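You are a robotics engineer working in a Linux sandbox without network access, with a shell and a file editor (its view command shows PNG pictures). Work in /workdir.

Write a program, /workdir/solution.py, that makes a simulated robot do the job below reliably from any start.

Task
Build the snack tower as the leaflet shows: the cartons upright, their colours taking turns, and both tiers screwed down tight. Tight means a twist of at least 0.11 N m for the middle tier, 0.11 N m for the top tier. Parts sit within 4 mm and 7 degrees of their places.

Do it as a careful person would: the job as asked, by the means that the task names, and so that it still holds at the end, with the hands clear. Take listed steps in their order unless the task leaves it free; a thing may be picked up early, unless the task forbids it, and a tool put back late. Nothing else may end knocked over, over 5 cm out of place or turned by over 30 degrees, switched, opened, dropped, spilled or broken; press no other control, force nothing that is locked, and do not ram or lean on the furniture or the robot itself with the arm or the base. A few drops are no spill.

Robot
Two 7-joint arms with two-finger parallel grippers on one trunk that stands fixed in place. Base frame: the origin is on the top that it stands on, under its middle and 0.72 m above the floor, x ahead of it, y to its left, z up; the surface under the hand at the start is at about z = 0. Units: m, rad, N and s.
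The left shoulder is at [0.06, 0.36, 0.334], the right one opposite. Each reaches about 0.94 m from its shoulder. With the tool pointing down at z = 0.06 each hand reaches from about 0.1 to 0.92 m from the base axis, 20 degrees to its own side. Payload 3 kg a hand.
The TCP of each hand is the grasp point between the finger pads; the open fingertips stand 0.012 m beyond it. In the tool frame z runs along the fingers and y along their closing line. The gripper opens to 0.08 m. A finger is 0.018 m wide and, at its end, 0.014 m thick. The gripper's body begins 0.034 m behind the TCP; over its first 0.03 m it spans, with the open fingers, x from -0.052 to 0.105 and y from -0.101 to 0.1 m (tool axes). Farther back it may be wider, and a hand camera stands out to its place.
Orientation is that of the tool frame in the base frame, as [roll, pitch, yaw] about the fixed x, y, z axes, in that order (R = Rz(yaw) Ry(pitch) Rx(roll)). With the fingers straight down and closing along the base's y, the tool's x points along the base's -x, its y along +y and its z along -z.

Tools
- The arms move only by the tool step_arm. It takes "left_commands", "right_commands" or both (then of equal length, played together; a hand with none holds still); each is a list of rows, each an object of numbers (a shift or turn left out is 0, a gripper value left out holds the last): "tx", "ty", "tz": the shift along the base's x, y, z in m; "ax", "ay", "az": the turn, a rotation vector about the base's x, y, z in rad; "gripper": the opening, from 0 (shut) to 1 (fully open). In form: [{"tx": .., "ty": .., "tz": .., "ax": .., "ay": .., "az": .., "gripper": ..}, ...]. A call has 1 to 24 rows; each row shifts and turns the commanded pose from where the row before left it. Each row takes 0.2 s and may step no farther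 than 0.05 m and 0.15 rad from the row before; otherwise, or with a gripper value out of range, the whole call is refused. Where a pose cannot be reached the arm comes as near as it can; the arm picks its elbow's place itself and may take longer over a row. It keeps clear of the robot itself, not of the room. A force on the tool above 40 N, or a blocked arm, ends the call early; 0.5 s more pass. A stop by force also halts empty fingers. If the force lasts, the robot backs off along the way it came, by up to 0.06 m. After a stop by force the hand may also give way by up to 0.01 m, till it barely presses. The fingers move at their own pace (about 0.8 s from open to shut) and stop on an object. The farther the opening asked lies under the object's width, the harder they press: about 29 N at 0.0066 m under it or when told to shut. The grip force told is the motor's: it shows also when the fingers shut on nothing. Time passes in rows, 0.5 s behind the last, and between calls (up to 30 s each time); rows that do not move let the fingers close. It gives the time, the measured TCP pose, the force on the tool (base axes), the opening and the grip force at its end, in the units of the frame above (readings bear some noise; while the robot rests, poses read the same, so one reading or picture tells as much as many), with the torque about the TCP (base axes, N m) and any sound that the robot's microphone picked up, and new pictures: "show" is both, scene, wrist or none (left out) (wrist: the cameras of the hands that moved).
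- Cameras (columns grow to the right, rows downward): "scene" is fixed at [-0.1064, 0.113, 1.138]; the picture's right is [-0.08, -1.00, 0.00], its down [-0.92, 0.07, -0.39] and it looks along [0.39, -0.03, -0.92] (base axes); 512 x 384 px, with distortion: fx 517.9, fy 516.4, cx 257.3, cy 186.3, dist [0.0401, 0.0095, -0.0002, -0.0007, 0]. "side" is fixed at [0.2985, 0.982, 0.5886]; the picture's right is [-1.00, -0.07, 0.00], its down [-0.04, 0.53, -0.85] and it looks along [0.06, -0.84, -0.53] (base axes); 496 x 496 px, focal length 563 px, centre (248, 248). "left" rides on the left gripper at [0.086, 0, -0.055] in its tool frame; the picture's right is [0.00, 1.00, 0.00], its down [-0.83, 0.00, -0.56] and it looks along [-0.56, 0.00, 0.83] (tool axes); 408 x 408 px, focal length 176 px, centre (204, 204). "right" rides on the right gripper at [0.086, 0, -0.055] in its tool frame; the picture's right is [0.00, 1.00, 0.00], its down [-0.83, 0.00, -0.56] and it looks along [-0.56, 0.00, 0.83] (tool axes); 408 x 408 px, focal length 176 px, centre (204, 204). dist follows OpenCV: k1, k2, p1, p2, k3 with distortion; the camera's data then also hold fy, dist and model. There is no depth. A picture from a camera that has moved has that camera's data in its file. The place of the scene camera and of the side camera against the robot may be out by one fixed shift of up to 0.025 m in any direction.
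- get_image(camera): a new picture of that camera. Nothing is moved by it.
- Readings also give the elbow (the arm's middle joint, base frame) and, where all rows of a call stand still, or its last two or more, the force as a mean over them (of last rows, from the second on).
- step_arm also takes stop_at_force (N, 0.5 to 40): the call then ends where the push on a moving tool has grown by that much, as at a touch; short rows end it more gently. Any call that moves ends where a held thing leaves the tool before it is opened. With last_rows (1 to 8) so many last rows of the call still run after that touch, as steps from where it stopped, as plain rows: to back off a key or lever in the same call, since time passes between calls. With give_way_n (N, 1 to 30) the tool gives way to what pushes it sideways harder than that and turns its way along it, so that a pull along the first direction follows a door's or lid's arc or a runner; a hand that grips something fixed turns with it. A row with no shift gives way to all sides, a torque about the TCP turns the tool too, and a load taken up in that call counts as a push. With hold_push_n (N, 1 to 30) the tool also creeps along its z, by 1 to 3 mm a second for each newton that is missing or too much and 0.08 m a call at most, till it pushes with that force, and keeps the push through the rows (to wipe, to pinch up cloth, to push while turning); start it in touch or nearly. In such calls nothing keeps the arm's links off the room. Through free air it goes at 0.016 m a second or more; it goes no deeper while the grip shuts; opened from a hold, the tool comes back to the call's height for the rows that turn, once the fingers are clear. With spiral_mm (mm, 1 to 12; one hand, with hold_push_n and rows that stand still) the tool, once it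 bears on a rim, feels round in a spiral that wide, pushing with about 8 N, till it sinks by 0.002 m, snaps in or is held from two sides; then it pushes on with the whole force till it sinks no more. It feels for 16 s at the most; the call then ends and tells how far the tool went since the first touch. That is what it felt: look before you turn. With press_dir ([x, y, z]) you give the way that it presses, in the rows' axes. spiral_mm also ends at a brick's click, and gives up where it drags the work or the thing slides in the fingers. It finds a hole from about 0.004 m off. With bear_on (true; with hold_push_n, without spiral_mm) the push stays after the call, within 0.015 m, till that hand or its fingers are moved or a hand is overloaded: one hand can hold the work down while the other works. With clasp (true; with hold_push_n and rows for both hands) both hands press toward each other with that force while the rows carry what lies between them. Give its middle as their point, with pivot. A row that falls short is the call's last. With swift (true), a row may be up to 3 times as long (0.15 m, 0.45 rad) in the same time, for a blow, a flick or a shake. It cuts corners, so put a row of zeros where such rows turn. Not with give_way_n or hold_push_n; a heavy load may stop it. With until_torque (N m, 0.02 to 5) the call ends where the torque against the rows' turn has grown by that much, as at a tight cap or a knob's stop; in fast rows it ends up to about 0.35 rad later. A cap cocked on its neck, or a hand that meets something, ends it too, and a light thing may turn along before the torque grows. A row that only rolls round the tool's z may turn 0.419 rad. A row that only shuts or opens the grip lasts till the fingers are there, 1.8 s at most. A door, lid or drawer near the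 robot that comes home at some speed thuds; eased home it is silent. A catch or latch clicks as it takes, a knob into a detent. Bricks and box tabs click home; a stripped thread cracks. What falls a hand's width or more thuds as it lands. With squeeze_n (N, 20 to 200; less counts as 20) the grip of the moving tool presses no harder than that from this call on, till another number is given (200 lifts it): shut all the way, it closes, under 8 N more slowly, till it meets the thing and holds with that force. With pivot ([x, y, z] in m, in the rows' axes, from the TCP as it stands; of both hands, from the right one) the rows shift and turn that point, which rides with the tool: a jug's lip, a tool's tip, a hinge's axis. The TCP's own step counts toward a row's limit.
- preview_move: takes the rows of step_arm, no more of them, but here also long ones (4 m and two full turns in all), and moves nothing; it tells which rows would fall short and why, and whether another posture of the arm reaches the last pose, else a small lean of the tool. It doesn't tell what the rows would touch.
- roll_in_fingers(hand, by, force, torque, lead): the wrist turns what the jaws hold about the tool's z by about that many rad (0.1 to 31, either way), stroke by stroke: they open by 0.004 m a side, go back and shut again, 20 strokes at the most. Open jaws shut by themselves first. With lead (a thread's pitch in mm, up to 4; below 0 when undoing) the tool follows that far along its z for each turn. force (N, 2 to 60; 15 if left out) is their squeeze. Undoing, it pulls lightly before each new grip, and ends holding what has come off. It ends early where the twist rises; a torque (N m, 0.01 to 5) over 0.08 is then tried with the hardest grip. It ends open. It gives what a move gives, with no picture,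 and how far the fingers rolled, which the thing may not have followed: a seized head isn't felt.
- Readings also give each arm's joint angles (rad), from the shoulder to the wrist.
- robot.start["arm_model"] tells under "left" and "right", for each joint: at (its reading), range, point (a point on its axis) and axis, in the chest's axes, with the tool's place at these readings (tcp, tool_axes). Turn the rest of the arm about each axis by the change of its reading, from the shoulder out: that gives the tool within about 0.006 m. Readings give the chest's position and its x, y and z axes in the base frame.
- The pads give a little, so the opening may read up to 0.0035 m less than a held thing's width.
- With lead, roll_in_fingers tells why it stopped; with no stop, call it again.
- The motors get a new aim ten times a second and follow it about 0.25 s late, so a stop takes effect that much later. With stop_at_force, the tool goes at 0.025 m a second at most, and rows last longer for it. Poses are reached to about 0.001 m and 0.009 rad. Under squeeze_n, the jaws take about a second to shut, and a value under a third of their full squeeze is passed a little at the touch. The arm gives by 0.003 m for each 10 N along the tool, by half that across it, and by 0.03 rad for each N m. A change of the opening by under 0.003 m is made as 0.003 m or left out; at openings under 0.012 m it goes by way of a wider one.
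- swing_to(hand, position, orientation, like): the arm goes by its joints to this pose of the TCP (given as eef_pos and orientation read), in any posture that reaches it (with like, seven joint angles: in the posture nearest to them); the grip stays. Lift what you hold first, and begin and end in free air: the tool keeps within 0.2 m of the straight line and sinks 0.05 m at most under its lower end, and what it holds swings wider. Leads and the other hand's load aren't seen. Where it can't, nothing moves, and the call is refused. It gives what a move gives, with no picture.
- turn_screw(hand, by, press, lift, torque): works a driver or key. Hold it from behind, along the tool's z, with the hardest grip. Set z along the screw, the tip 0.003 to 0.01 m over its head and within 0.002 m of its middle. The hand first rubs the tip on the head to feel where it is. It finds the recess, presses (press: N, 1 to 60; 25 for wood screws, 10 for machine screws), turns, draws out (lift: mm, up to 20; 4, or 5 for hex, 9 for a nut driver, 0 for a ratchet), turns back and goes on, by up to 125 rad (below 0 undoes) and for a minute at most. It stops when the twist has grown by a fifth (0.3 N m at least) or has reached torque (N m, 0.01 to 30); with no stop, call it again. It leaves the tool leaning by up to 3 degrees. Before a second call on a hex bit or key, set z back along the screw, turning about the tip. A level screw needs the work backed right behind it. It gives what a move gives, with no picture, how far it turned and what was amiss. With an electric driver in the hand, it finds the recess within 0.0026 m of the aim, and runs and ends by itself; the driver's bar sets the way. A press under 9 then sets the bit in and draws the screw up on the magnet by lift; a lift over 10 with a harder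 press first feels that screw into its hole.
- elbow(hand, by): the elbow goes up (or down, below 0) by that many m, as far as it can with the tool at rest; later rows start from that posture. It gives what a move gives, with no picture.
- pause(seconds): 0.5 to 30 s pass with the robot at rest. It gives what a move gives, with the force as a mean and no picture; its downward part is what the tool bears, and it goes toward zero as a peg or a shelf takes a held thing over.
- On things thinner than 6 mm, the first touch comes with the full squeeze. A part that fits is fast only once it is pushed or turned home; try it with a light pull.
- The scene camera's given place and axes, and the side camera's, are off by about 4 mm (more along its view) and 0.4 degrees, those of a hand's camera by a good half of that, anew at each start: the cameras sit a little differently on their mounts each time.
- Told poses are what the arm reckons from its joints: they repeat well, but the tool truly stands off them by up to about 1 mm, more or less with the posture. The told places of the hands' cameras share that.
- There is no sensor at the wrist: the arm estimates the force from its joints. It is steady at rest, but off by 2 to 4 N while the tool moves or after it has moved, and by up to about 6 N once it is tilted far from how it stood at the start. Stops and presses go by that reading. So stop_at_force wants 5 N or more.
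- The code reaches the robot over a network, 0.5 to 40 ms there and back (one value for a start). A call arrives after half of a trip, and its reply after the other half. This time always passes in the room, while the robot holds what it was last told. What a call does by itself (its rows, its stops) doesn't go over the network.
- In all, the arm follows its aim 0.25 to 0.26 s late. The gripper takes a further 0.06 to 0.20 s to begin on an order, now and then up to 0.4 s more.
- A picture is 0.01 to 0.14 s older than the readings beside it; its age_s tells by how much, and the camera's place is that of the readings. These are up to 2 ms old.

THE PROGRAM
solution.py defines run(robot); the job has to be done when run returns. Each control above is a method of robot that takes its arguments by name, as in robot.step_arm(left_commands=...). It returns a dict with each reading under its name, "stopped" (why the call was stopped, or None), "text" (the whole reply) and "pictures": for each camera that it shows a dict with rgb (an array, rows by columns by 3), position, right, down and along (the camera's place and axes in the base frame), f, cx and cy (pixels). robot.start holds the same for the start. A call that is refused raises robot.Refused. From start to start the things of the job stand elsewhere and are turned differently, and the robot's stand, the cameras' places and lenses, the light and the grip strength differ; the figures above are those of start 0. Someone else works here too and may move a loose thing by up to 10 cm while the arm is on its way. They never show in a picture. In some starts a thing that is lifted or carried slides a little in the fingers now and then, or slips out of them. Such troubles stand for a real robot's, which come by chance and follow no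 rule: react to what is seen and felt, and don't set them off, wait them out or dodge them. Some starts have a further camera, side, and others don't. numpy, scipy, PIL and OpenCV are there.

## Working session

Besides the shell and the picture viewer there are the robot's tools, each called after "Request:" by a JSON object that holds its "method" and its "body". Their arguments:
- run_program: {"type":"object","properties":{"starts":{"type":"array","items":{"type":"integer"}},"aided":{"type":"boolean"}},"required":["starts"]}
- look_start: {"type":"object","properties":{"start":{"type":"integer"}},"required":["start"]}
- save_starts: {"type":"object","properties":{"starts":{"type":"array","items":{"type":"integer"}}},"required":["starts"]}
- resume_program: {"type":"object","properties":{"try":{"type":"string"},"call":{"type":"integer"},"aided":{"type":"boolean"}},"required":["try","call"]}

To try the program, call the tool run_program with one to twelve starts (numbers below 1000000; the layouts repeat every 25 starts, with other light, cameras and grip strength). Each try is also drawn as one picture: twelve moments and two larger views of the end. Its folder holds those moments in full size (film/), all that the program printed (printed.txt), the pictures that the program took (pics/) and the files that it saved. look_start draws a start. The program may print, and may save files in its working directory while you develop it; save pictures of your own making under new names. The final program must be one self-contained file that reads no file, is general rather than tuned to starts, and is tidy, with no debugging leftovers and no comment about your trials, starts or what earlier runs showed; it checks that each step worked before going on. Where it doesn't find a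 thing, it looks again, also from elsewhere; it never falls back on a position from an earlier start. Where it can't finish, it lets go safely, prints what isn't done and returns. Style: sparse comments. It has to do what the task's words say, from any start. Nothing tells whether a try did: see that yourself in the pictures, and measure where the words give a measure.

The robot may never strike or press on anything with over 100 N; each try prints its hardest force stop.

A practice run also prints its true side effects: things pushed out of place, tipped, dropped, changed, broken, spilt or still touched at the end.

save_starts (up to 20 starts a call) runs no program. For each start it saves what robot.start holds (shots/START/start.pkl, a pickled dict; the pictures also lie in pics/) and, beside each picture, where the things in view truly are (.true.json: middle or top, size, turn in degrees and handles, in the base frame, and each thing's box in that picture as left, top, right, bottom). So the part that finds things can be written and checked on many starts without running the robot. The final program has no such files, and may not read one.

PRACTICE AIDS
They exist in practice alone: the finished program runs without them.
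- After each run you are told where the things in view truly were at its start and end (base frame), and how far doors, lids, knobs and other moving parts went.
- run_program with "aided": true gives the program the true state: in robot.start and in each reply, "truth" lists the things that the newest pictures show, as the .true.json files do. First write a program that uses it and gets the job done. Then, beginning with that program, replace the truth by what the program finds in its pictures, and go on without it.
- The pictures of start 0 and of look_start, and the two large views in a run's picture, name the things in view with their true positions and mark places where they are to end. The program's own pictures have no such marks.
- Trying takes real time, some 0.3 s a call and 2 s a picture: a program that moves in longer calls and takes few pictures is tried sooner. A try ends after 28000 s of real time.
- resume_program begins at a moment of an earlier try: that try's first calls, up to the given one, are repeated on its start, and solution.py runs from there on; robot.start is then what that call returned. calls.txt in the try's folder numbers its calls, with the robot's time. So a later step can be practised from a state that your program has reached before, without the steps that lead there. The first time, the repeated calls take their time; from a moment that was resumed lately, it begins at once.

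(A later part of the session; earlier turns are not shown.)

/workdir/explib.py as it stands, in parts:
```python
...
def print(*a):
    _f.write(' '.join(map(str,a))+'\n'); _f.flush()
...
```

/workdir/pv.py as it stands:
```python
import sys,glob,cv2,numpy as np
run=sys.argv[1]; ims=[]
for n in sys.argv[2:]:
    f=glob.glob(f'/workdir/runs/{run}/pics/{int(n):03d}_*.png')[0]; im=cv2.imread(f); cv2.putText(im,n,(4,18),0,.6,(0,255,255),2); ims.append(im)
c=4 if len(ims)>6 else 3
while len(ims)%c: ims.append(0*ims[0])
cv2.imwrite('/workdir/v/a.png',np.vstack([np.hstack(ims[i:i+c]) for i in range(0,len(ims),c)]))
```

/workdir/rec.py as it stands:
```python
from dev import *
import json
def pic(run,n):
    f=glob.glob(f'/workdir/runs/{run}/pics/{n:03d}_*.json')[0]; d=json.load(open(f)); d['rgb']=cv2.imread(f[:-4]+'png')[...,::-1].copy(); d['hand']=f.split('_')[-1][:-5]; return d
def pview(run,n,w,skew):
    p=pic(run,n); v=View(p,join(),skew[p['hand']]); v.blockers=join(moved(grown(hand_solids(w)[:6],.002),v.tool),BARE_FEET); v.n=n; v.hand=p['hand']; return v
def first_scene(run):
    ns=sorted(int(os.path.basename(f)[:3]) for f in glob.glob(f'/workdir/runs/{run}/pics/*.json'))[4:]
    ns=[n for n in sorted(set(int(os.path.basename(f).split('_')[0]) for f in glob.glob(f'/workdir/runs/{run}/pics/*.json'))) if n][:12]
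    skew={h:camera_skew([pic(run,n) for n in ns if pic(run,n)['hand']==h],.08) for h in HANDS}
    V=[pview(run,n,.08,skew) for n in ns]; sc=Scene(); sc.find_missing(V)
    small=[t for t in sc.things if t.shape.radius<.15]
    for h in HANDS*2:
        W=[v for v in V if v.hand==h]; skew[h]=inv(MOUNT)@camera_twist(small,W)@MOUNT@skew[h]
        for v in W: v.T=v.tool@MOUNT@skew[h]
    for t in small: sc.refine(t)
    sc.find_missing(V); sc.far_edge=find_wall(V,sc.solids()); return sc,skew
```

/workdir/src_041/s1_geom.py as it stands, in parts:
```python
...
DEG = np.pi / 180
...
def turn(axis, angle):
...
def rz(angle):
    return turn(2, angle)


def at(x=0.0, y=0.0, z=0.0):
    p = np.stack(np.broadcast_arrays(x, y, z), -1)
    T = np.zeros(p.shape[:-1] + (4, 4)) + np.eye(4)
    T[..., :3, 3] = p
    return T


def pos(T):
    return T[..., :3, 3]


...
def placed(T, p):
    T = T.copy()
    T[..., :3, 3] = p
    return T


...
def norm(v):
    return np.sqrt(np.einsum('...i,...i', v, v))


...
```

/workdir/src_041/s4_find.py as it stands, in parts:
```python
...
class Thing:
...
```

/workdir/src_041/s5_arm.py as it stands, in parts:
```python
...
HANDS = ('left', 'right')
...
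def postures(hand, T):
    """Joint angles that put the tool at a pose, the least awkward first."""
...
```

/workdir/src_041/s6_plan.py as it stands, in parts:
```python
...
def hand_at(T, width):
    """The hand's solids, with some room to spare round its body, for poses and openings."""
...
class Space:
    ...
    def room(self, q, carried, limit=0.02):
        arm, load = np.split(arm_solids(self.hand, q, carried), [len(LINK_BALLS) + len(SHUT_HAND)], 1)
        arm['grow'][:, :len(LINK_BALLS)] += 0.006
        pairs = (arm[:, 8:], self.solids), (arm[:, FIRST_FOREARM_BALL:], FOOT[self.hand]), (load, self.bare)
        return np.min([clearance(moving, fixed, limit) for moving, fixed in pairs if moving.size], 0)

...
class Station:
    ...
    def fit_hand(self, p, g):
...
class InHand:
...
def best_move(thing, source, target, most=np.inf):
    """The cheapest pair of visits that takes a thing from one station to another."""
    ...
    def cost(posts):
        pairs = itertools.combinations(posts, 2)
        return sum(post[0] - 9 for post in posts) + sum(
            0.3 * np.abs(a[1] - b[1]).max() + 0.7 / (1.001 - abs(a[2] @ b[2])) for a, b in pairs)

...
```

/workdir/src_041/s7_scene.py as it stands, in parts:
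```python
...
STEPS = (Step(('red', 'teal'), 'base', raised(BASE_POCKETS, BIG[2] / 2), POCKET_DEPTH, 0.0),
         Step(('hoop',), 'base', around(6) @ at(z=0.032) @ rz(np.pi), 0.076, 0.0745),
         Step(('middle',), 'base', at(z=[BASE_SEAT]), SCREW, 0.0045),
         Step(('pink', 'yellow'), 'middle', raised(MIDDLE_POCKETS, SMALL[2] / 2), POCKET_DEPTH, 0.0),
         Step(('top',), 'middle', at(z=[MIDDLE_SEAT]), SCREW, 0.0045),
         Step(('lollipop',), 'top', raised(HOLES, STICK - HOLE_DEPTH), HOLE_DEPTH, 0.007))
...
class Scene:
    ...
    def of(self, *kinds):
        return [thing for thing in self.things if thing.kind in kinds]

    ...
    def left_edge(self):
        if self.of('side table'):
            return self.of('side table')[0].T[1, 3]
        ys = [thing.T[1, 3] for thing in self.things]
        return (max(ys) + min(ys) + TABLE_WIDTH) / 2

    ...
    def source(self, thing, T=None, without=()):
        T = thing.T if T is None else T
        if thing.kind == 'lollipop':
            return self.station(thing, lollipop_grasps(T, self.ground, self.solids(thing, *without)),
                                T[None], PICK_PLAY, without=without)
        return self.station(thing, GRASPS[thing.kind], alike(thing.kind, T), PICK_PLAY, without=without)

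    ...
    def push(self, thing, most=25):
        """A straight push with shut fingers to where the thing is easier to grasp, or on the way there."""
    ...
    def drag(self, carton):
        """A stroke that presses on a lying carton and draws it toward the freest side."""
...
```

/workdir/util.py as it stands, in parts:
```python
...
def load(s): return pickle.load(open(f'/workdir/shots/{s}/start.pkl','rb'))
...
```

```bash
cd /workdir && sed -n 286,333p src/s7_scene.py; cat src/s8_robot.py; cat hooks.py; cat ma.sh; wc mock*.py
```

```text
        return Station(thing.kind, grasps, poses, self.obstacles(thing, *without), plays, costs, self.mishaps)

    def source(self, thing, T=None, without=()):
        T = thing.T if T is None else T
        if thing.kind == 'lollipop':
            return self.station(thing, lollipop_grasps(T, self.ground, self.solids(thing, *without)),
                                T[None], PICK_PLAY, without=without)
        return self.station(thing, GRASPS[thing.kind], alike(thing.kind, T), PICK_PLAY, without=without)

    def grasp_cost(self, thing, T=None, without=(), most=7):
        source = self.source(thing, T, without)
        move = best_move(thing, source, source, most)
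        return move.cost if move else np.inf

    def to_seat(self, thing, source, most=np.inf):
        seats = self.free_seats(thing.kind)
        seats = seats[clearance(moved(thing.shape.solids, seats), self.solids(thing, *self.tower())) > 0.001]
        if STEP_OF[thing.kind] is not self.step() or not len(seats):
            return None
        G, poses = source.grasps['T'], alike(thing.kind, raised(seats, STEP_OF[thing.kind].release))
        if thing.kind in TIERS:
            costs = np.where(G[:, 2, 2] < -0.997, 0, np.inf)
        elif thing.kind == 'lollipop':
            # A hand keeps to its own side and begins with the far hole.
            leftward = poses[:, 1, :3] @ G[:, :3, 2].T + 100 * (poses[:, 1, 3:] - poses[:, 1, 3].mean())
            costs = np.where(unsure(source.grasps), np.inf, [leftward - leftward.min(), leftward.max() - leftward])
        else:
            # The foot has to show in the hand's camera.
            costs = 2 * np.maximum(G[:, 2, 0], 0) + np.where(G[:, 2, 0] > 0.6, np.inf, 0)
        move = best_move(thing, source, self.station(thing, source.grasps, poses, PUT_PLAY, costs), most)
        return move and move._replace(purpose='seat')

    def regrip(self, tier):
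        grasps = GRASPS[tier.kind][GRASPS[tier.kind]['T'][:, 2, 2] < -0.997]
        station = self.station(tier, grasps, alike(tier.kind, tier.T), PICK_PLAY)
        move = best_move(tier, station, station)
        return move and move._replace(purpose='tighten')

    def free_spots(self, thing, count=7):
        span = 0.05 if thing.kind == 'lollipop' else thing.shape.radius
        spots = np.stack(mesh(np.arange(0.22, 0.6, 0.02),
                              self.left_edge() - np.arange(0.12, TABLE_WIDTH - 0.15, 0.02), [0]), 1)
        heights = self.ground(spots[:, None] + (span + 0.004) * around(12)[:, :3, 0])
        spots = (spots + heights[:, :1] * UP)[np.ptp(heights, axis=1) == 0]
        others = self.obstacles(thing, *self.of('parts board', 'carton board', 'side table'))[1:]
        room = clearance(moved(drum(span, 0, 0.12), at(*spots.T)), others, 0.09)
        radius = np.min([norm((spots - pos(T))[:, :2]) for T in SHOULDER.values()], 0)
        costs = 15 * (0.09 - room) + norm(spots - pos(thing.T)) + 10 * np.maximum(0.33 - radius, 0)


# ---------------------------------------------------------------- driving the robot

class Setback(Exception):
    """A step went otherwise than planned; the job goes on from what is seen next."""


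class Refusal(Setback):
    """A move could not be made."""


class Arms:
    def __init__(self, robot):
        self.robot, self.reading = robot, dict(robot.start)
        self.bias = {hand: np.zeros(6) for hand in HANDS}
        self.skew = {hand: np.eye(4) for hand in HANDS}

    def call(self, name, **arguments):
        try:
            reply = getattr(self.robot, name)(**arguments)
        except self.robot.Refused as refusal:
            raise Refusal(f'{name} was refused: {refusal}') from None
        self.reading.update(reply)
        return reply.get('stopped')

    def play(self, hand, rows, **options):
        return self.call('step_arm', **{f'{hand}_commands': rows}, **options)

    def q(self, hand):
        return np.array(self.reading[f'{hand}_joint angles'])

    def width(self, hand):
        return self.reading[f'{hand}_width']

    def told(self, hand):
        roll, pitch, yaw = self.reading[f'{hand}_orientation']
        return at(*self.reading[f'{hand}_eef_pos']) @ rz(yaw) @ ry(pitch) @ rx(roll)

    def tool(self, hand):
        """The tool's pose as its camera's data have it."""
        return nudged(self.told(hand), self.bias[hand])

    def picture(self, hand):
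        self.call('get_image', camera=hand)
        picture, other = self.reading['pictures'][hand], OTHER[hand]
        blockers = join(moved(grown(hand_solids(self.width(hand))[:6], 0.002), self.tool(hand)), BARE_FEET,
                        arm_solids(other, self.q(other)[None], hand_solids(self.width(other)))[0])
        view = View(picture, blockers, self.skew[hand])
        self.bias[hand] = offset(view.tool, self.told(hand))
        return picture, view

    def step(self, goals, shift, spin=0.1, **options):
        """Straight moves of one hand or both in rows of at most that size; tells why they stopped, if they did."""
        ways = {hand: offset(goal, self.tool(hand)) for hand, goal in goals.items()}
        count = max(int(max(norm(way[:3]) / shift, norm(way[3:]) / spin)) + 1 for way in ways.values())
        for left in range(count, 0, -24):
            rows = {f'{hand}_commands': [row(way / count)] * min(left, 24) for hand, way in ways.items()}
            if stopped := self.call('step_arm', **rows, **options):
                return stopped
        return None

    def feel(self, hand, start, goal, force=6.0):
        """Gets onto the line between two poses and creeps along it till its end or a touch; gives the way left."""
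        way, direction = offset(goal, self.tool(hand)), unit(pos(goal - start))
        along = np.r_[direction * (way[:3] @ direction), 0, 0, 0]
        count = int(np.clip(norm(along) / 0.0028 + 1, 1, 22))
        rows = [row((way - along) / 2)] * 2 + [row(along / count)] * count
        self.play(hand, rows, stop_at_force=force)
        return pos(goal - self.tool(hand)) @ direction

    def grip(self, hand, width, squeeze=20):
        if width == 0 or abs(width - self.width(hand)) > 0.001:
            self.play(hand, [{'gripper': float(np.clip(width / 0.08, 0, 1))}], squeeze_n=squeeze)

    def swing(self, hand, q, start=None):
        """Goes to a posture by the joints, in pieces that stay near a straight line and that the robot accepts."""
        start = self.q(hand) if start is None else start
        if np.abs(q - self.q(hand)).max() < 0.004:
            return None
        path = pos(tool_at(hand, np.linspace(start, q, 13)))
        bulge, sag = norm(path - np.linspace(path[0], path[-1], 13)).max(), path[::12, 2].min() - path[:, 2].min()
        if bulge < 0.15 and sag < 0.035:
            with contextlib.suppress(Refusal):
                return self.swing_at_once(hand, q)
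        if np.abs(q - start).max() < 0.25:
            return self.arrive(hand, tool_at(hand, q), self.step({hand: tool_at(hand, q)}, 0.012))
        self.swing(hand, (start + q) / 2, start)
        return self.swing(hand, q, (start + q) / 2)

    def swing_at_once(self, hand, q):
        T = nudged(tool_at(hand, q), -self.bias[hand])
        angles = np.array([np.arctan2(T[2, 1], T[2, 2]), -np.arcsin(np.clip(T[2, 0], -1, 1)), heading(T)])
        stopped = self.call('swing_to', hand=hand, position=pos(T).tolist(),
                            orientation=angles.tolist(), like=q.tolist())
        self.arrive(hand, tool_at(hand, q), stopped)

    def arrive(self, hand, T, stopped):
        if stopped:
            raise Setback(stopped)
        if norm(pos(T - self.tool(hand))) > 0.01:
            raise Refusal('a swing fell short')


def row(step):
    return dict(zip(('tx', 'ty', 'tz', 'ax', 'ay', 'az'), map(float, step)))


# ---- development hooks
import os as _os, time as _time, pickle as _pickle, traceback as _tb
np.set_printoptions(precision=4, suppress=True, linewidth=200)
_f = open('out.txt', 'w'); _J = []; _N = [0, 0]; _T0 = _time.time()
def _log(*a):
    _f.write(' '.join(map(str, a)) + '\n'); _f.flush()
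def _mm(v): return '(' + ' '.join(f'{x*1000:.1f}' for x in v[:3]) + ('|' + ' '.join(f'{x/DEG:.1f}' for x in v[3:]) if len(v) > 3 else '') + ')'
def _centre(t): return apply(t.T, np.array([{'base': (0, 0, .062), 'middle': (0, 0, .039), 'top': (0, 0, .0175), 'hoop': (0, -.0066, .011), 'lollipop': (0, 0, -.0275)}.get(t.kind, (0, 0, 0))], float))[0]
def _err(t):
    c = [g for g in (_J[0].arms.reading.get('truth') or []) if t.kind in g['name'] and 'centre' in g]
    if not c: return ''
    g = min(c, key=lambda g: norm(_centre(t) - g['centre'])); return f"err{_mm(_centre(t) - g['centre'])} tilt {lean(t.T)/DEG:.1f}/{g.get('tilt')}"
def _wrap(cls, name, before=None, after=None):
    old = getattr(cls, name)
    def new(self, *a, **k):
        t0 = _time.process_time(); m = before(self, *a, **k) if before else None
        r = old(self, *a, **k)
        if after: after(self, r, m, _time.process_time() - t0, *a, **k)
        return r
    setattr(cls, name, new)
def _call(self, r, m, dt, name, **k):
    _N[0] += 1; R = self.reading
    if name == 'get_image': return
    h = k.get('hand') or ('left' if 'left_commands' in k else 'right')
    if name == 'swing_to': x = f"dq {np.abs(self.q(h) - k['like']).max():.2f} e{_mm(pos(self.told(h)) - k['position'])} q{self.q(h).round(1)}"
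    elif name == 'step_arm':
        rows = k[h + '_commands']; w = np.array([sum(r_.get(n, 0) for r_ in rows) for n in ('tx', 'ty', 'tz', 'ax', 'ay', 'az')])
        x = f"n{len(rows)} " + (f"g{rows[0]['gripper']*80:.1f}" if 'gripper' in rows[0] else f"by{_mm(w)}") + f" e{_mm(offset(self.told(h), nudged(m[h], w)))} F{R[h + '_ft_force']} Tz {R[h + '_torque'][2]}"
    else: x = str(k)
    _log(f"   {_N[0]} {R['time_s']} {name[:4]} {h[0]} {x} z{R[h+'_eef_pos'][2]*1000:.1f} w{self.width(h)*1000:.1f}", ('STOP ' + r[10:70]) if r else '')
_c0 = Arms.call
def _c1(self, name, **k):
    try: return _c0(self, name, **k)
    except Refusal as e: _log('   REFUSED', np.round(k.get('like', 0), 2), str(e)[22:200]); raise
Arms.call = _c1
_wrap(Arms, 'call', lambda s, *a, **k: {h: s.told(h) for h in HANDS}, _call)
def _pic(self, r, m, dt, hand):
    _N[1] += 1; r[1].n = _N[1]; r[1].truth = self.reading.get('truth')
    _pickle.dump(dict(pic=r[0], hand=hand, state={k: v for k, v in self.reading.items() if k != 'pictures'}, blockers=r[1].blockers, skew=self.skew[hand]), open(f'v{_N[1]}.pkl', 'wb'))
_wrap(Arms, 'picture', None, _pic)
def _snap(tag):
    j = _J[0]
    _pickle.dump(dict(things=[dict({k: v for k, v in vars(t).items() if k not in ('views', 'shape')}, views=[v.n for v in t.views], held=t is j.held) for t in j.scene.things], skew=j.arms.skew, hold=j.hold, grasp=j.grasp, hand=j.hand, mishaps=j.scene.mishaps, far_edge=j.scene.far_edge or .735, q={h: j.arms.q(h) for h in HANDS}), open(f'{tag}.pkl', 'wb'))
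def _look(self, r, m, dt, target=None, hand=None):
    o = [f'  look v{r.n} {dt:.1f}s']
    if self.held: o.append(f"hold q{self.held.quality:.2f} {_mm(offset(self.hold @ self.grasp['T'], np.eye(4)))} {_err(self.held)};")
    if target: o.append(f"{target.kind} q{target.quality:.2f} d{_mm(offset(target.T, m))} {_err(target)};")
    o += [f'DOUBT {t.kind}{pos(t.T).round(2)}' for t in self.scene.things if t.doubted]
    _log(*o); _snap(f's{r.n}')
_wrap(Job, 'look', lambda s, target=None, hand=None: target and target.T, _look)
def _mv(m): return 'None' if not m else f"{m.purpose} {m.thing.kind}{pos(m.thing.T).round(3)} lean {lean(m.thing.T)/DEG:.0f} -> {pos(m.end.T).round(3)} lean {lean(m.end.T)/DEG:.0f} {m.end.hand} cost {m.cost:.1f} w{m.end.grasp['width']*1000:.0f} tilt " + (f"{180-lean(m.start.tool)/DEG:.0f}/" if not isinstance(m.start, InHand) else '') + f"{180-lean(m.end.tool)/DEG:.0f}"
_wrap(Scene, 'next_move', None, lambda s, r, m, dt: _log('MOVE', _mv(r), f'[{dt:.1f}s] real {_time.time()-_T0:.0f}'))
_wrap(Job, 'plan_put', None, lambda s, r, m, dt, *a, **k: _log(' PUT', _mv(r), f'[{dt:.1f}s]'))
_wrap(Scene, 'find_missing', lambda s, *a, **k: list(s.things), lambda s, r, m, dt, *a, **k: (_log(f' FOUND [{dt:.1f}s]', *[f'{t.kind}{pos(t.T).round(2)} q{t.quality:.2f}' + ' seated' * t.seated for t in s.things if t not in m], 'missing', s.missing()), _snap(f'f{_N[1]}')))
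_wrap(Scene, 'try_seat', lambda s, t: t.T, lambda s, r, m, dt, t: t.seated and _log(' SEATED', t.kind, _mm(offset(m, t.T))))
_fhl = fit_held_lollipop
def fit_held_lollipop(T, v, b):
    F = _fhl(T, v, b); R = F.T; s = _J[0]; s.held.T = R; t = s.arms.reading.get('truth'); s.arms.reading['truth'] = v[-1].truth
    _log(f"  stick {[x.n for x in v + b]} d{_mm(offset(R, T))} q{F.quality:.2f} tip{_mm(pos((R - T) @ at(z=-STICK)))} shifts {[_mm(pos(x.T - x.tool @ MOUNT @ s.arms.skew[OTHER[s.hand]])) for x in v]} {_err(s.held)}"); [_snap(f's{x.n}') for x in v]; s.arms.reading['truth'] = t
    return F
_adv = Job.advance
def _advance(self):
    if _os.path.exists('/workdir/STOP') or _time.time() - _T0 > _LIMIT: raise RuntimeError('dev time limit')
    try: return _adv(self)
    except Setback as e: _log('SETBACK', e); raise
_bld = Job.build
def _build(self):
    try: _bld(self)
    except Exception: _log('CRASH', _tb.format_exc()); raise
Job.build = _build
Job.advance = _advance
_wrap(Job, '__init__', lambda s, r: _J.append(s))
_run = run
def run(robot):
    try: _run(robot)
    except Exception: _log('CRASH', _tb.format_exc()); print('CRASH', _tb.format_exc()[-300:])
    _snap('end'); _log('END', [t.kind for t in _J[0].scene.tower()], f'real {_time.time()-_T0:.0f} cpu {_time.process_time():.0f}')
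def _restore(robot, run, tag):
    j = Job(robot); d = _pickle.load(open(f'/workdir/runs/{run}/{tag}.pkl', 'rb'))
    for t in d['things']:
        th = Thing(t['kind'], t['T']); th.__dict__.update({k: v for k, v in t.items() if k != 'held'}); th.tight |= th.kind not in TIERS; th.views = []; j.scene.things.append(th)
        if t['held']: j.held = th
    j.scene.far_edge = d.get('far_edge', .735); j.arms.skew, j.hold, j.settled_hold, j.grasp, j.hand = d['skew'], d['hold'], d['hold'], d['grasp'], d['hand']
    for h in HANDS: j.arms.picture(h)
    return j
def _tr(j, name): return [(t['centre'], t.get('tilt'), t.get('yaw'), t.get('foot_top_z')) for t in j.arms.reading['truth'] if name in t['name']]
_hop = Job.hop
def _hop1(self, q):
    n = _N[0]; old = Arms.swing; used = []
    Arms.swing = lambda s, *a, **k: (used.append(1), old(s, *a, **k))[1]
    try: _hop(self, q)
    finally:
        Arms.swing = old
        if not used: _log('  STRAIGHT hop')
Job.hop = _hop1
#!/bin/bash
# ma.sh seed layouts...
export OMP_NUM_THREADS=1; cd /workdir; s=$1; shift
echo "$@" | tr ' ' '\n' | xargs -P2 -I{} sh -c "timeout 560 python mock.py {} $s | tail -1 | sed \"s/'HIT \(base\|middle\|top\|parts board\)',\? \?//g; s/'//g\""
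for l in "$@"; do echo -n "$l: "; grep -h 'SETBACK\|CRASH' runs/m$l/out.txt | cut -c8-40 | sort | uniq -c | tr -s ' \n' ' '; echo; done
 116  548 9950 mock.py
```

```bash
cd /workdir && export OMP_NUM_THREADS=1 && python pv.py 042_start604 272 274 277 279 281 298 300 302
```

```text
(no output)
```

View /workdir/v/a.png

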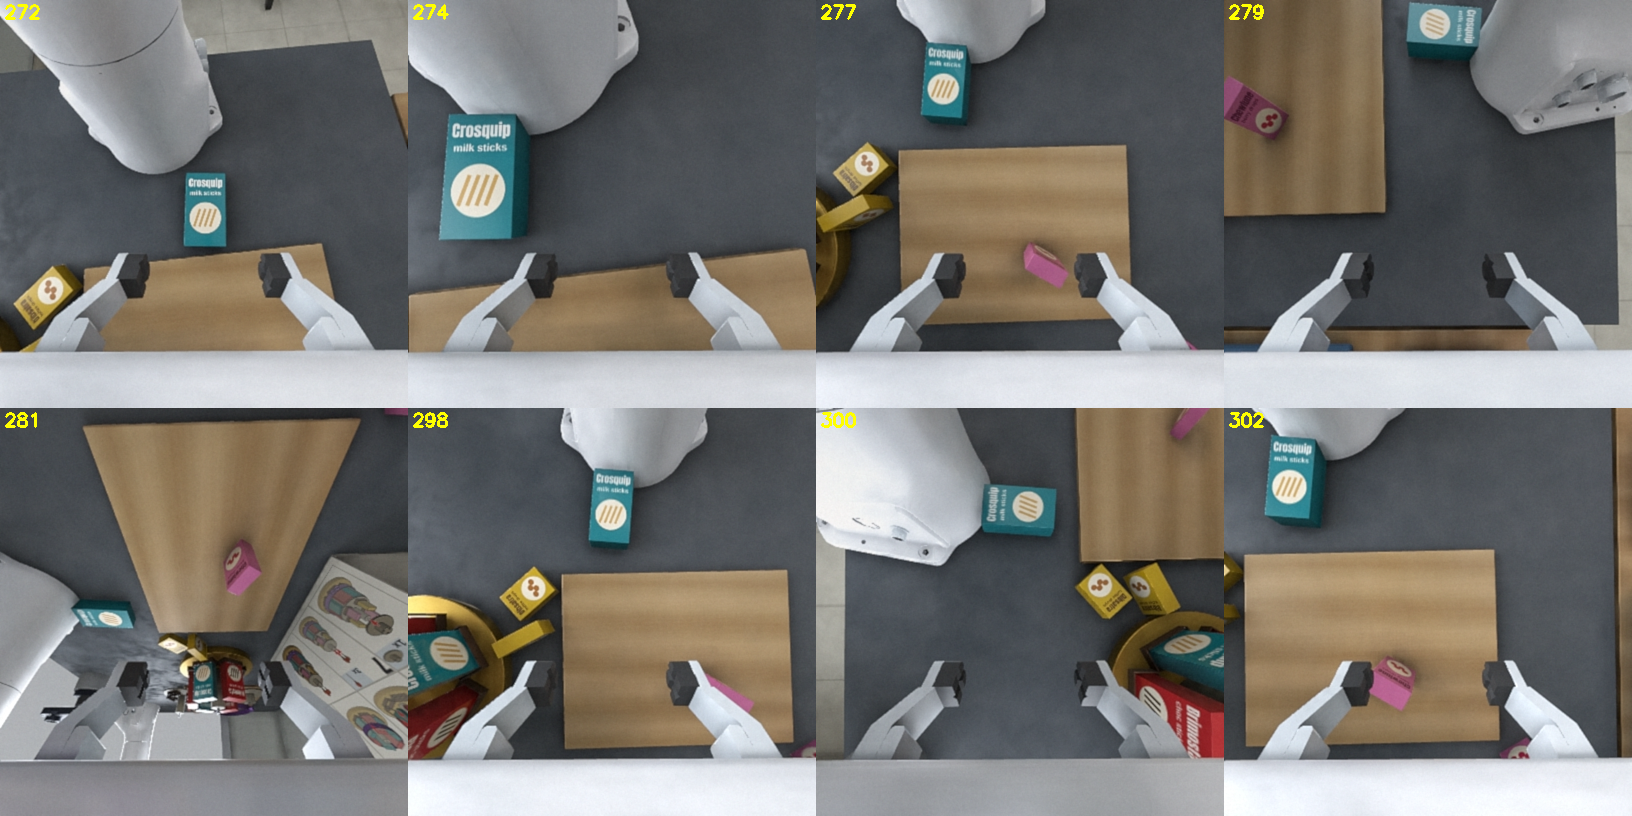

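```bash
cd /workdir && export OMP_NUM_THREADS=1 && cat > u1.py <<'EOF'
from rec import *
run='042_start604'
t0=time.time()
sc,skew=first_scene(run)
for t in sc.things: print(t.kind,pos(t.T).round(3),round(t.quality,2))
print(sc.far_edge,sc.left_edge(),time.time()-t0)
pickle.dump(([(t.kind,t.T) for t in sc.things],sc.far_edge,skew),open('u604.pkl','wb'))
EOF
python u1.py; cat mock.py | head -120
```

```text
base [0.372 0.106 0.   ] 0.75
hoop [ 0.478 -0.366  0.009] 0.82
middle [ 0.258 -0.151  0.007] 0.78
top [ 0.51  -0.138  0.009] 0.84
holder [ 0.306 -0.321  0.008] 0.85
parts board [ 0.418 -0.237 -0.001] 0.83
carton board [0.353 0.415 0.   ] 0.65
leaflet [0.515 0.23  0.002] 0.78
teal [0.332 0.52  0.052] 0.84
teal [0.308 0.319 0.052] 0.83
teal [0.186 0.42  0.011] 0.71
red [0.411 0.521 0.053] 0.82
red [0.501 0.296 0.037] 0.8
red [0.523 0.508 0.011] 0.8
pink [0.242 0.519 0.036] 0.74
pink [0.304 0.447 0.036] 0.82
yellow [0.273 0.229 0.009] 0.82
yellow [0.325 0.229 0.019] 0.7
lollipop [ 0.417 -0.184  0.018] 0.86
lollipop [ 0.348 -0.274  0.019] 0.83
lollipop [ 0.274 -0.328  0.019] 0.79
side table [0.393 0.706 0.   ] 0.9
0.7350000000000001 0.7059095812717203 7.917035341262817
"""mock.py layout [trouble seed]: kinematic stand-in for the simulator; log in runs/m<layout>/out.txt"""
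import glob, sys, os, pickle, time
S=int(sys.argv[1]); SEED=int(sys.argv[2]) if len(sys.argv)>2 else 0
d=f'/workdir/runs/m{S}'; os.system(f'rm -rf {d}; mkdir -p {d}'); os.chdir(d)
exec(''.join(open(f).read() for f in sorted(glob.glob('/workdir/src/s[0-9]*.py')))+open('/workdir/hooks.py').read()+'_LIMIT=540\n')
RGB=dict(red=(160,45,45),teal=(30,120,115),pink=(205,105,160),yellow=(205,170,40),purple=(105,55,150),orange=(200,75,35),brown=(55,42,35),beige=(165,158,145),white=(215,215,215),wood=(165,125,85),paper=(205,203,195),plain=(110,70,40),gold=(170,135,45),table=(62,64,67))
class Mock:
    class Refused(Exception): pass
    def __init__(s):
        s.w=Scene(); s.w.things=[Thing(k,T) for k,T in pickle.load(open(f'/workdir/worlds/{S}.pkl','rb'))]
        st=pickle.load(open(f'/workdir/shots/{S%25}/start.pkl','rb')); s.q={h:np.array(st[h+'_joint angles']) for h in HANDS}; s.wd={h:.08 for h in HANDS}
        s.held=None; s.t=0; s.rng=np.random.default_rng(SEED); s.notes=[]; s.start=s.reply(); s.moves=1
        for t in s.w.things: t.turned=0
    def note(s,m):
        _log('MOCK',m)
        if m not in s.notes: s.notes.append(m)
    def reply(s,stopped=None):
        s.t+=1; r=dict(time_s=s.t,stopped=stopped,text='',truth=[dict(name=t.kind,centre=_centre(t),tilt=round(lean(t.T)/DEG)) for t in s.w.things])
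        for h in HANDS:
            T=tool_at(h,s.q[h]); r.update({h+'_eef_pos':pos(T).tolist(),h+'_orientation':Rotation.from_matrix(axes(T)).as_euler('xyz').tolist(),h+'_ft_force':[0,0,0],h+'_torque':[0,0,s.tq if hasattr(s,'tq') else 0],h+'_width':s.wd[h],h+'_joint angles':s.q[h].tolist(),h+'_gripper_force':0})
        return r
    def get_image(s,camera):
        T=tool_at(camera,s.q[camera]); C=T@MOUNT; eye=pos(C); v,u=np.mgrid[:408,:408]; D=np.stack([(u-203.5)/176,(v-203.5)/176,0*u+1.],-1)@axes(C).T
        Z=np.where(D[...,2]<0,-(eye[2]+.0005)/np.minimum(D[...,2],-1e-6),9.); im=np.zeros((408,408,3))+RGB['table']; im[Z>1.2]=(170,172,168)
        for kind,sol in [(t.kind,t.solids) for t in s.w.things]+[('hand',moved(hand_solids(s.wd[camera])[:7],T))]:
            for k in range(len(sol)):
                o=sol[k]; c=apply(inv(C)@o['T'],np.stack(mesh(*[[-1,1]]*3),1)*(o['half']+o['grow']))
                if c[:,2].max()<.005: continue
                px=c[:,:2]/np.maximum(c[:,2:],.002)*176+204; a=np.clip(px.min(0)-1,0,408).astype(int); b=np.clip(px.max(0)+2,0,408).astype(int); sl=slice(a[1],b[1]),slice(a[0],b[0]); d=D[sl].reshape(-1,3)
                if not len(d): continue
                en,lv=[x[:,0] for x in ray_spans(eye,d,sol[k:k+1])]; hit=(en<lv)&(en>0)&(en<Z[sl].ravel()+.003*(o['half'][2]<.0002 and o['round']))
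                p=apply(inv(o['T']),eye+d[hit]*en[hit,None]); n=np.eye(3)[(np.abs(p)-o['half']).argmax(1)]*np.sign(p) if o['half'].any() else unit(p)
                if o['round']: n=np.where((np.abs(p[:,2])>o['half'][2]-1e-6)[:,None],UP*np.sign(p[:,2:]),unit(p*(1,1,0)))
                col=np.zeros((len(p),3))+RGB['gold' if kind=='base' and k<2 else o['paint'] or {'lollipop':'orange','hand':'white'}.get(kind,'beige')]
                if kind in CARTONS: col[(np.abs(n[:,1])>.5)&(np.hypot(p[:,0],p[:,2]+.185*CARTONS[kind][2])<.3*CARTONS[kind][0])]=(215,205,185)
                m=hit.reshape(Z[sl].shape); Z[sl][m]=en[hit]; im[sl][m]=col*(.75+.25*n@axes(o['T']).T@(.3,.2,.93))[:,None]
        im=cv2.GaussianBlur(im,None,.8)+s.rng.normal(0,1.5,im.shape)
        return dict(pictures={camera:dict(rgb=im.clip(0,255).astype(np.uint8),position=eye,right=C[:3,0],down=C[:3,1],along=C[:3,2],f=176,cx=204,cy=204)})
    def goto(s,h,q,pushing=False):
        was=tool_at(h,s.q[h]); s.q[h]=q; T=tool_at(h,q)
        if s.held and s.hh==h: s.held.T=T@s.hold
        A=join(arm_solids(h,q[None],hand_solids(s.wd[h]))[0][8:],*([s.held.solids] if s.held and not s.held.seated and not pushing else []))
        for t in s.w.things:
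            if s.held and t is not s.held and t.kind==s.held.kind=='lollipop' and not t.seated and pushing and clearance(s.held.solids[None],t.solids)[0]<.002: t.T=at(*pos(T-was)*(1,1,0))@t.T
            if t is not s.held and (c:=clearance(A[None],t.solids,.001)[0])<0:
                if pushing and s.wd[h]==0 and t in s.w.loose():
                    if t.kind=='lollipop' and pushing!=10:
                        if pushing==20: e=at(*pos(t.T@at(z=-STICK))); t.T=e@rz(cross(t.T[:3,2],pos(T-was))[2]/2/STICK)@inv(e)@t.T; t.T[2,3]=s.w.ground(pos(t.T))+HEAD
                    else: t.T=at(*pos(T-was)*(1,1,0))@t.T
                elif c<-.0025: s.note(f'HIT {t.kind}')
    def drop(s):
        t,s.held=s.held,None; step=STEP_OF[t.kind]
        if t.seated: return
        for seat in (s.w.carrier(t.kind).T@step.seats):
            e=inv(seat)@t.T
            if norm(pos(e)[:2])<.004 and -.004<e[2,3]<step.release+.004: t.seated=True; t.T=raised(seat@rz(heading(e)),.0045*(t.kind in TIERS)); return
        if t.kind=='lollipop': t.T=at(*pos(t.T))@rz(np.arctan2(t.T[1,2],t.T[0,2]))@ry(82*DEG)
        low=t.solids[:1]; gap=low['T'][0,2,3]-extent(low,UP[None,None])[0,0]-s.w.ground(pos(t.T)[None])[0]
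        if gap>.02:
            s.note('FELL '+t.kind)
            for r in np.arange(0,.2,.002):
                p=pos(t.T)*(1,1,0)+rz(s.rng.uniform(0,7))[:3,0]*r; T=at(*p)@at(z=s.w.ground(p[None])[0])@rz(s.rng.uniform(0,7))
                T=T@at(z=CARTONS[t.kind][1]/2)@rx(np.pi/2) if t.kind in CARTONS else T@at(z=HEAD)@ry(82*DEG) if t.kind=='lollipop' else T
                if clearance(moved(t.shape.solids,raised(T,.003))[None],s.w.solids(t))[0]>.001: break
            t.T=T
        else: t.T=raised(t.T,-gap)
    def trouble(s,h):
        if not SEED: return
        if s.held and not s.held.seated and s.rng.random()<.04:
            s.hold=at(s.rng.normal(0,.002),0,s.rng.uniform(0,.004))@ry(s.rng.normal(0,.12)*(1,.4)[s.held.kind not in CARTONS])@s.hold; s.held.T=tool_at(h,s.q[h])@s.hold; s.note('slid '+s.held.kind)
        if s.held and not s.held.seated and s.rng.random()<.025: s.note('slip '+s.held.kind); s.drop(); s.wd[h]=0; return 'the held thing left the tool'
        if s.moves and s.rng.random()<.015:
            t=min(s.w.loose()+s.w.of('base'),key=lambda t:norm(pos(t.T-tool_at(h,s.q[h])))+9*(t is s.held)); grp=s.w.tower() if t.kind=='base' else [t]
            for _ in range(50):
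                M=at(*pos(t.T)+rz(s.rng.uniform(0,7))[:3,0]*s.rng.uniform(.03,.1))@rz(s.rng.normal(0,.2))@at(*-pos(t.T))
                if s.w.ground(pos(M@t.T)[None])==s.w.ground(pos(t.T)[None]) and clearance(moved(solids_of(grp),raised(M,.004))[None],join(s.w.solids(*grp),moved(hand_solids(.08),tool_at(h,s.q[h]))))[0]>.003:
                    for g in grp: g.T=M@g.T
                    s.moves-=1; s.note('moved '+t.kind); break
    def swing_to(s,hand,position,orientation,like):
        for q in np.linspace(s.q[hand],like,8)[1:]: s.goto(hand,q)
        return s.reply(s.trouble(hand))
    def pause(s,seconds): return s.reply()
    def step_arm(s,left_commands=(),right_commands=(),until_torque=None,swift=False,stop_at_force=None,**k):
        s.tq=0
        for h,rows in (('left',left_commands),('right',right_commands)):
            if len(rows)>24: raise s.Refused('too many rows')
            for r in rows:
                w=np.array([r.get(n,0) for n in ('tx','ty','tz','ax','ay','az')],float); T=tool_at(h,s.q[h])
                if norm(w[:3])>.05*(1+2*swift) or norm(w[3:])>(.45 if swift else .419 if not w[:5].any() else .15): raise s.Refused('row too long')
                if s.held and s.held.kind in TIERS and until_torque:
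                    s.held.seated=True
                    if s.held.turned>18.8 and w[5]<0: s.tq=.5; return s.reply('stopped in row 1: the torque')
                    s.held.turned-=w[5]; w[2]=w[5]*.0015/6.283
                q=s.q[h]
                for aim in [nudged(T,w*f) for f in (.25,.5,.75,1,1,1)]: J,e=jacobian(h,q,aim); q=q+J@np.linalg.solve(J.T@J+1e-6*np.eye(6),e)
                if joint_margin(q)<0: s.note('LIMIT'); return s.reply()
                s.goto(h,q,stop_at_force)
                if 'gripper' in r:
                    if r['gripper']>0.07:
                        if s.held and s.hh==h: s.drop()
                        s.wd[h]=r['gripper']*.08
                    elif not s.held and s.wd[h]>.002:
                        jaw=moved(block((-.007,.007),(-s.wd[h]/2,s.wd[h]/2),(-.002,.012)),T); s.wd[h]=0
                        for t in s.w.of(*STEP_OF):
                            if clearance(jaw[None],t.solids)[0]<0:
                                t.seated&=t.kind in TIERS; s.held,s.hh,s.hold=t,h,inv(T)@t.T; s.wd[h]={'hoop':.005,'middle':.0298,'top':.039,'lollipop':.0197 if norm(pos(s.hold))<.02 else .003}.get(t.kind) or float(CARTONS[t.kind][np.abs(s.hold[1,:3]).argmax()])
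                                if t.kind=='lollipop' and (s.wd[h]<.01 or abs(s.hold[1,2])>.6):
                                    d=float(np.clip(-pos(s.hold)@s.hold[:3,2],-1,0))*(s.wd[h]<.01); H=s.hold@at(z=d); z=H[:3,2]; s.hold=nudged(H,np.r_[0,0,0,unit(cross(z,z*(1,0,1)))*abs(np.arcsin(z[1]))])@at(z=-d)
                                if t.kind in CARTONS:
                                    n=max([a*t.T[:3,i] for i in range(3) for a in(1,-1)],key=lambda n:n@T[:3,1]); s.hold=inv(T)@at(*pos(T))@rz(np.arcsin(cross(n,T[:3,1])[2]))@at(*-pos(T))@t.T; s.wd[h]=float(CARTONS[t.kind][np.abs(s.hold[1,:3]).argmax()])-.001
                                if t.kind!='hoop': s.hold[1,3]=0
                                t.T=T@s.hold
        return s.reply()
camera_skew=lambda *a: np.eye(4)
R=Mock(); run(R); L=open('out.txt').read()
print(S,SEED,'left:',[t.kind for t in R.w.loose()],'turned',[round(t.turned) for t in R.w.of(*TIERS)],'calls',R.t,'setbacks',L.count('SETBACK'),'aside',L.count('PUT aside'),'push',L.count('MOVE push'),R.notes,f'{time.time()-_T0:.0f}s')
```

```bash
cd /workdir && export OMP_NUM_THREADS=1 && cat > u2.py <<'EOF'
from dev import *
def scene604():
    th,far,skew=pickle.load(open('/workdir/u604.pkl','rb'))
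    sc=Scene(); sc.far_edge=far; sc.things=[Thing(k,T) for k,T in th]
    teal=[t for t in sc.of('teal') if t.T[2,3]<.02][0]
    seats=sc.of('base')[0].T@STEPS[0].seats
    P={'red':[(.402,.053),(.404,.158),(.311,.106)],'teal':[(.342,.159),(.341,.052)]}
    for k in P:
        for t,p in zip([t for t in sc.of(k) if t is not teal],P[k]):
            t.T=seats[norm(pos(seats)[:,:2]-p).argmin()]; t.seated=True
    teal.T=placed(rz(2*DEG)@teal.T,(.167,.331,.011))
    a,b=sc.of('pink'); a.T=at(.38,.445,.036)@rz(60*DEG); b.T=at(.48,.585,.028)@rz(120*DEG)
    return sc,teal
if __name__=='__main__':
    sc,teal=scene604()
    t0=time.time()
    for most in (7,12,30):
        src=sc.source(teal); m=best_move(teal,src,src,most); print(most,m and m.cost,len(src.visits),np.isfinite(src.cost).sum((1,2)),(src.play>0).sum(),time.time()-t0)
    src=sc.source(teal); p,g=np.nonzero(np.isfinite(src.cost).any(0)); src.fit_hand(p,g); print(np.isfinite(src.cost).sum((1,2)))
    from collections import Counter
    for h,hand in enumerate(HANDS):
        C=Counter()
        for p,g in zip(*np.nonzero(np.isfinite(src.cost[h]))):
            T=src.poses[p]@src.grasps['T'][g]; o=postures(hand,T)
            r=src.spaces[h].room(o,hand_at(np.eye(4),.056)[6:],.01).max() if len(o) else None
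            print(hand,pos(T).round(3),T[:3,2].round(2),T[:3,0].round(2),len(o),r and round(r,4),round(src.grasps['cost'][g],1))
    print('turn',sc.turn(teal),'push',sc.push(teal),'drag',sc.drag(teal))
EOF
python u2.py | cut -c1-200
```

```text
7 None 12 [0 0] 1302 0.30240893363952637
12 None 12 [0 0] 1302 0.5760736465454102
30 None 12 [0 0] 1302 0.850409984588623
[6 6]
left [0.201 0.329 0.018] [-0.35  0.01 -0.94] [ 0.93 -0.06 -0.35] 23 0.0096 0.4
left [0.206 0.329 0.018] [-0.35  0.01 -0.94] [ 0.93 -0.06 -0.35] 21 0.01 0.6
left [0.206 0.329 0.019] [-0.18  0.   -0.98] [ 0.98 -0.06 -0.18] 26 0.0037 0.7
left [0.201 0.329 0.022] [-0.35  0.01 -0.94] [ 0.93 -0.06 -0.35] 21 0.0096 0.9
left [0.206 0.329 0.022] [-0.35  0.01 -0.94] [ 0.93 -0.06 -0.35] 19 0.01 1.0
left [0.206 0.329 0.023] [-0.18  0.   -0.98] [ 0.98 -0.06 -0.18] 26 0.0037 1.1
right [0.201 0.329 0.018] [-0.35  0.01 -0.94] [ 0.93 -0.06 -0.35] 17 0.0096 0.4
right [0.206 0.329 0.018] [-0.35  0.01 -0.94] [ 0.93 -0.06 -0.35] 18 0.01 0.6
right [0.206 0.329 0.019] [-0.18  0.   -0.98] [ 0.98 -0.06 -0.18] 18 0.0037 0.7
right [0.201 0.329 0.022] [-0.35  0.01 -0.94] [ 0.93 -0.06 -0.35] 17 0.0096 0.9
right [0.206 0.329 0.022] [-0.35  0.01 -0.94] [ 0.93 -0.06 -0.35] 19 0.01 1.0
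right [0.206 0.329 0.023] [-0.18  0.   -0.98] [ 0.98 -0.06 -0.18] 18 0.0037 1.1
turn None push None drag None
```

```bash
cd /workdir && export OMP_NUM_THREADS=1 && cat ed.py; ls worlds | tr '\n' ' '; grep -n "def clearance" -A32 src/s1_geom.py; cat mvs.py | head -30
```

```text
import glob
def rep(a,b,n=1):
    hits=[f for f in sorted(glob.glob('/workdir/src/s*.py')) if a in open(f).read()]
    assert len(hits)==1,(a,hits)
    s=open(hits[0]).read(); assert n==0 or s.count(a)==n,(a,s.count(a))
    open(hits[0],'w').write(s.replace(a,b))
def between(a,z,b):
    hits=[f for f in sorted(glob.glob('/workdir/src/s*.py')) if a in open(f).read()]
    assert len(hits)==1,(a,hits)
    s=open(hits[0]).read(); assert s.count(a)==1; i=s.index(a); j=s.index(z,i+1) if z else len(s)
    open(hits[0],'w').write(s[:i]+b+s[j:])
0.pkl 1.pkl 10.pkl 11.pkl 12.pkl 13.pkl 14.pkl 15.pkl 16.pkl 17.pkl 18.pkl 19.pkl 2.pkl 20.pkl 21.pkl 22.pkl 23.pkl 24.pkl 28.pkl 3.pkl 32.pkl 36.pkl 37.pkl 4.pkl 41.pkl 49.pkl 5.pkl 53.pkl 54.pkl 55.pkl 56.pkl 57.pkl 59.pkl 6.pkl 61.pkl 65.pkl 66.pkl 7.pkl 71.pkl 75.pkl 76.pkl 8.pkl 9.pkl cam0.pkl cam1.pkl cam10.pkl cam11.pkl cam12.pkl cam13.pkl cam14.pkl cam15.pkl cam16.pkl cam17.pkl cam18.pkl cam19.pkl cam2.pkl cam20.pkl cam21.pkl cam23.pkl cam3.pkl cam4.pkl cam5.pkl cam6.pkl cam7.pkl cam8.pkl cam9.pkl 198:def clearance(bodies, others, limit=0.02):
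199-    """For each row of solids, its least distance to the others, up to a limit."""
200-    out = np.full(len(bodies), float(limit))
201-    flat = bodies.ravel()
202-    if len(flat) == 0 or len(others) == 0:
203-        return out
204-    centres, radii = pos(flat['T']), norm(flat['half']) + flat['grow']
205-    spans, middles = extent(others, np.eye(3)[None]) + limit, pos(others['T'])
206-    low, high = (centres - radii[:, None]).min(0), (centres + radii[:, None]).max(0)
207-    own = extent(flat, np.eye(3)[None])
208-    pairs = [(np.flatnonzero((np.abs(centres - middles[k]) < own + spans[k]).all(1)), k)
209-             for k in np.flatnonzero(((middles + spans > low) & (middles - spans < high)).all(1))]
210-    if not any(len(i) for i, _ in pairs):
211-        return out
212-    i, k = np.concatenate([i for i, _ in pairs]), np.concatenate([np.full(len(i), k) for i, k in pairs])
213-    row = i // bodies.shape[1]
214-    apart = norm(centres[i] - nearest_in(others[k], centres[i])) - others['grow'][k]
215-    np.minimum.at(out, row, apart - (flat['half'].min(1) + flat['grow'])[i])
216-    unsure = (apart - radii[i] < out[row] - 1e-9) & (out[row] > -0.004)
217-    if unsure.any():
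218-        np.minimum.at(out, row[unsure], gaps(flat[i[unsure]], others[k[unsure]]))
219-    return out
220-
221-
222-def ray_spans(origin, directions, s):
223-    """Where rays (rows) enter and leave solids (columns); entry > exit is a miss."""
224-    R, half = axes(s['T']), s['half'] + s['grow'][:, None]
225-    o = ((origin - pos(s['T']))[:, None] @ R)[:, 0]
226-    d = (directions @ R).swapaxes(0, 1) + 1e-12
227-    a, b = (-half - o) / d, (half - o) / d
228-    enter, leave = np.minimum(a, b).max(2), np.maximum(a, b).min(2)
229-    is_ball = ~s['half'].any(1)
230-    curved = s['round'] | is_ball
from dev import *
def mv(m): return 'None' if not m else f"{m.purpose} {m.thing.kind}{pos(m.thing.T).round(3)} -> {pos(m.end.T).round(3)} {m.end.hand} cost {m.cost:.1f} w{m.end.grasp['width']*1000:.0f} open {m.start.opening*1000:.0f} tilt {180-lean(m.start.tool)/DEG:.0f} z {m.start.tool[2,3]:.4f} q {m.start.q.round(1)}"
if __name__=='__main__':
  for r,n in (('031_start126','f68'),('031_start126','f78'),('031_start140',215)):
    sc=rs(r,n); sc.mishaps=[]; t=sc.due()[0]; print(r,n,sc.grasp_cost(t,most=20),mv(sc.next_move()), t.kind in CARTONS and mv(sc.drag(t)))
  sc=rs('031_start149',112); V=[rv('031_start149',n) for n in (110,111,112,113,114)]
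  for v in V: v.blockers=v.blockers[v.blockers['grow']<.09]
  f=sc.candidates('pink',1,V)
  sc.add(f[0]); sc.read_print(f[0]); print(sc.grasp_cost(f[0],most=20),mv(sc.next_move()))
```

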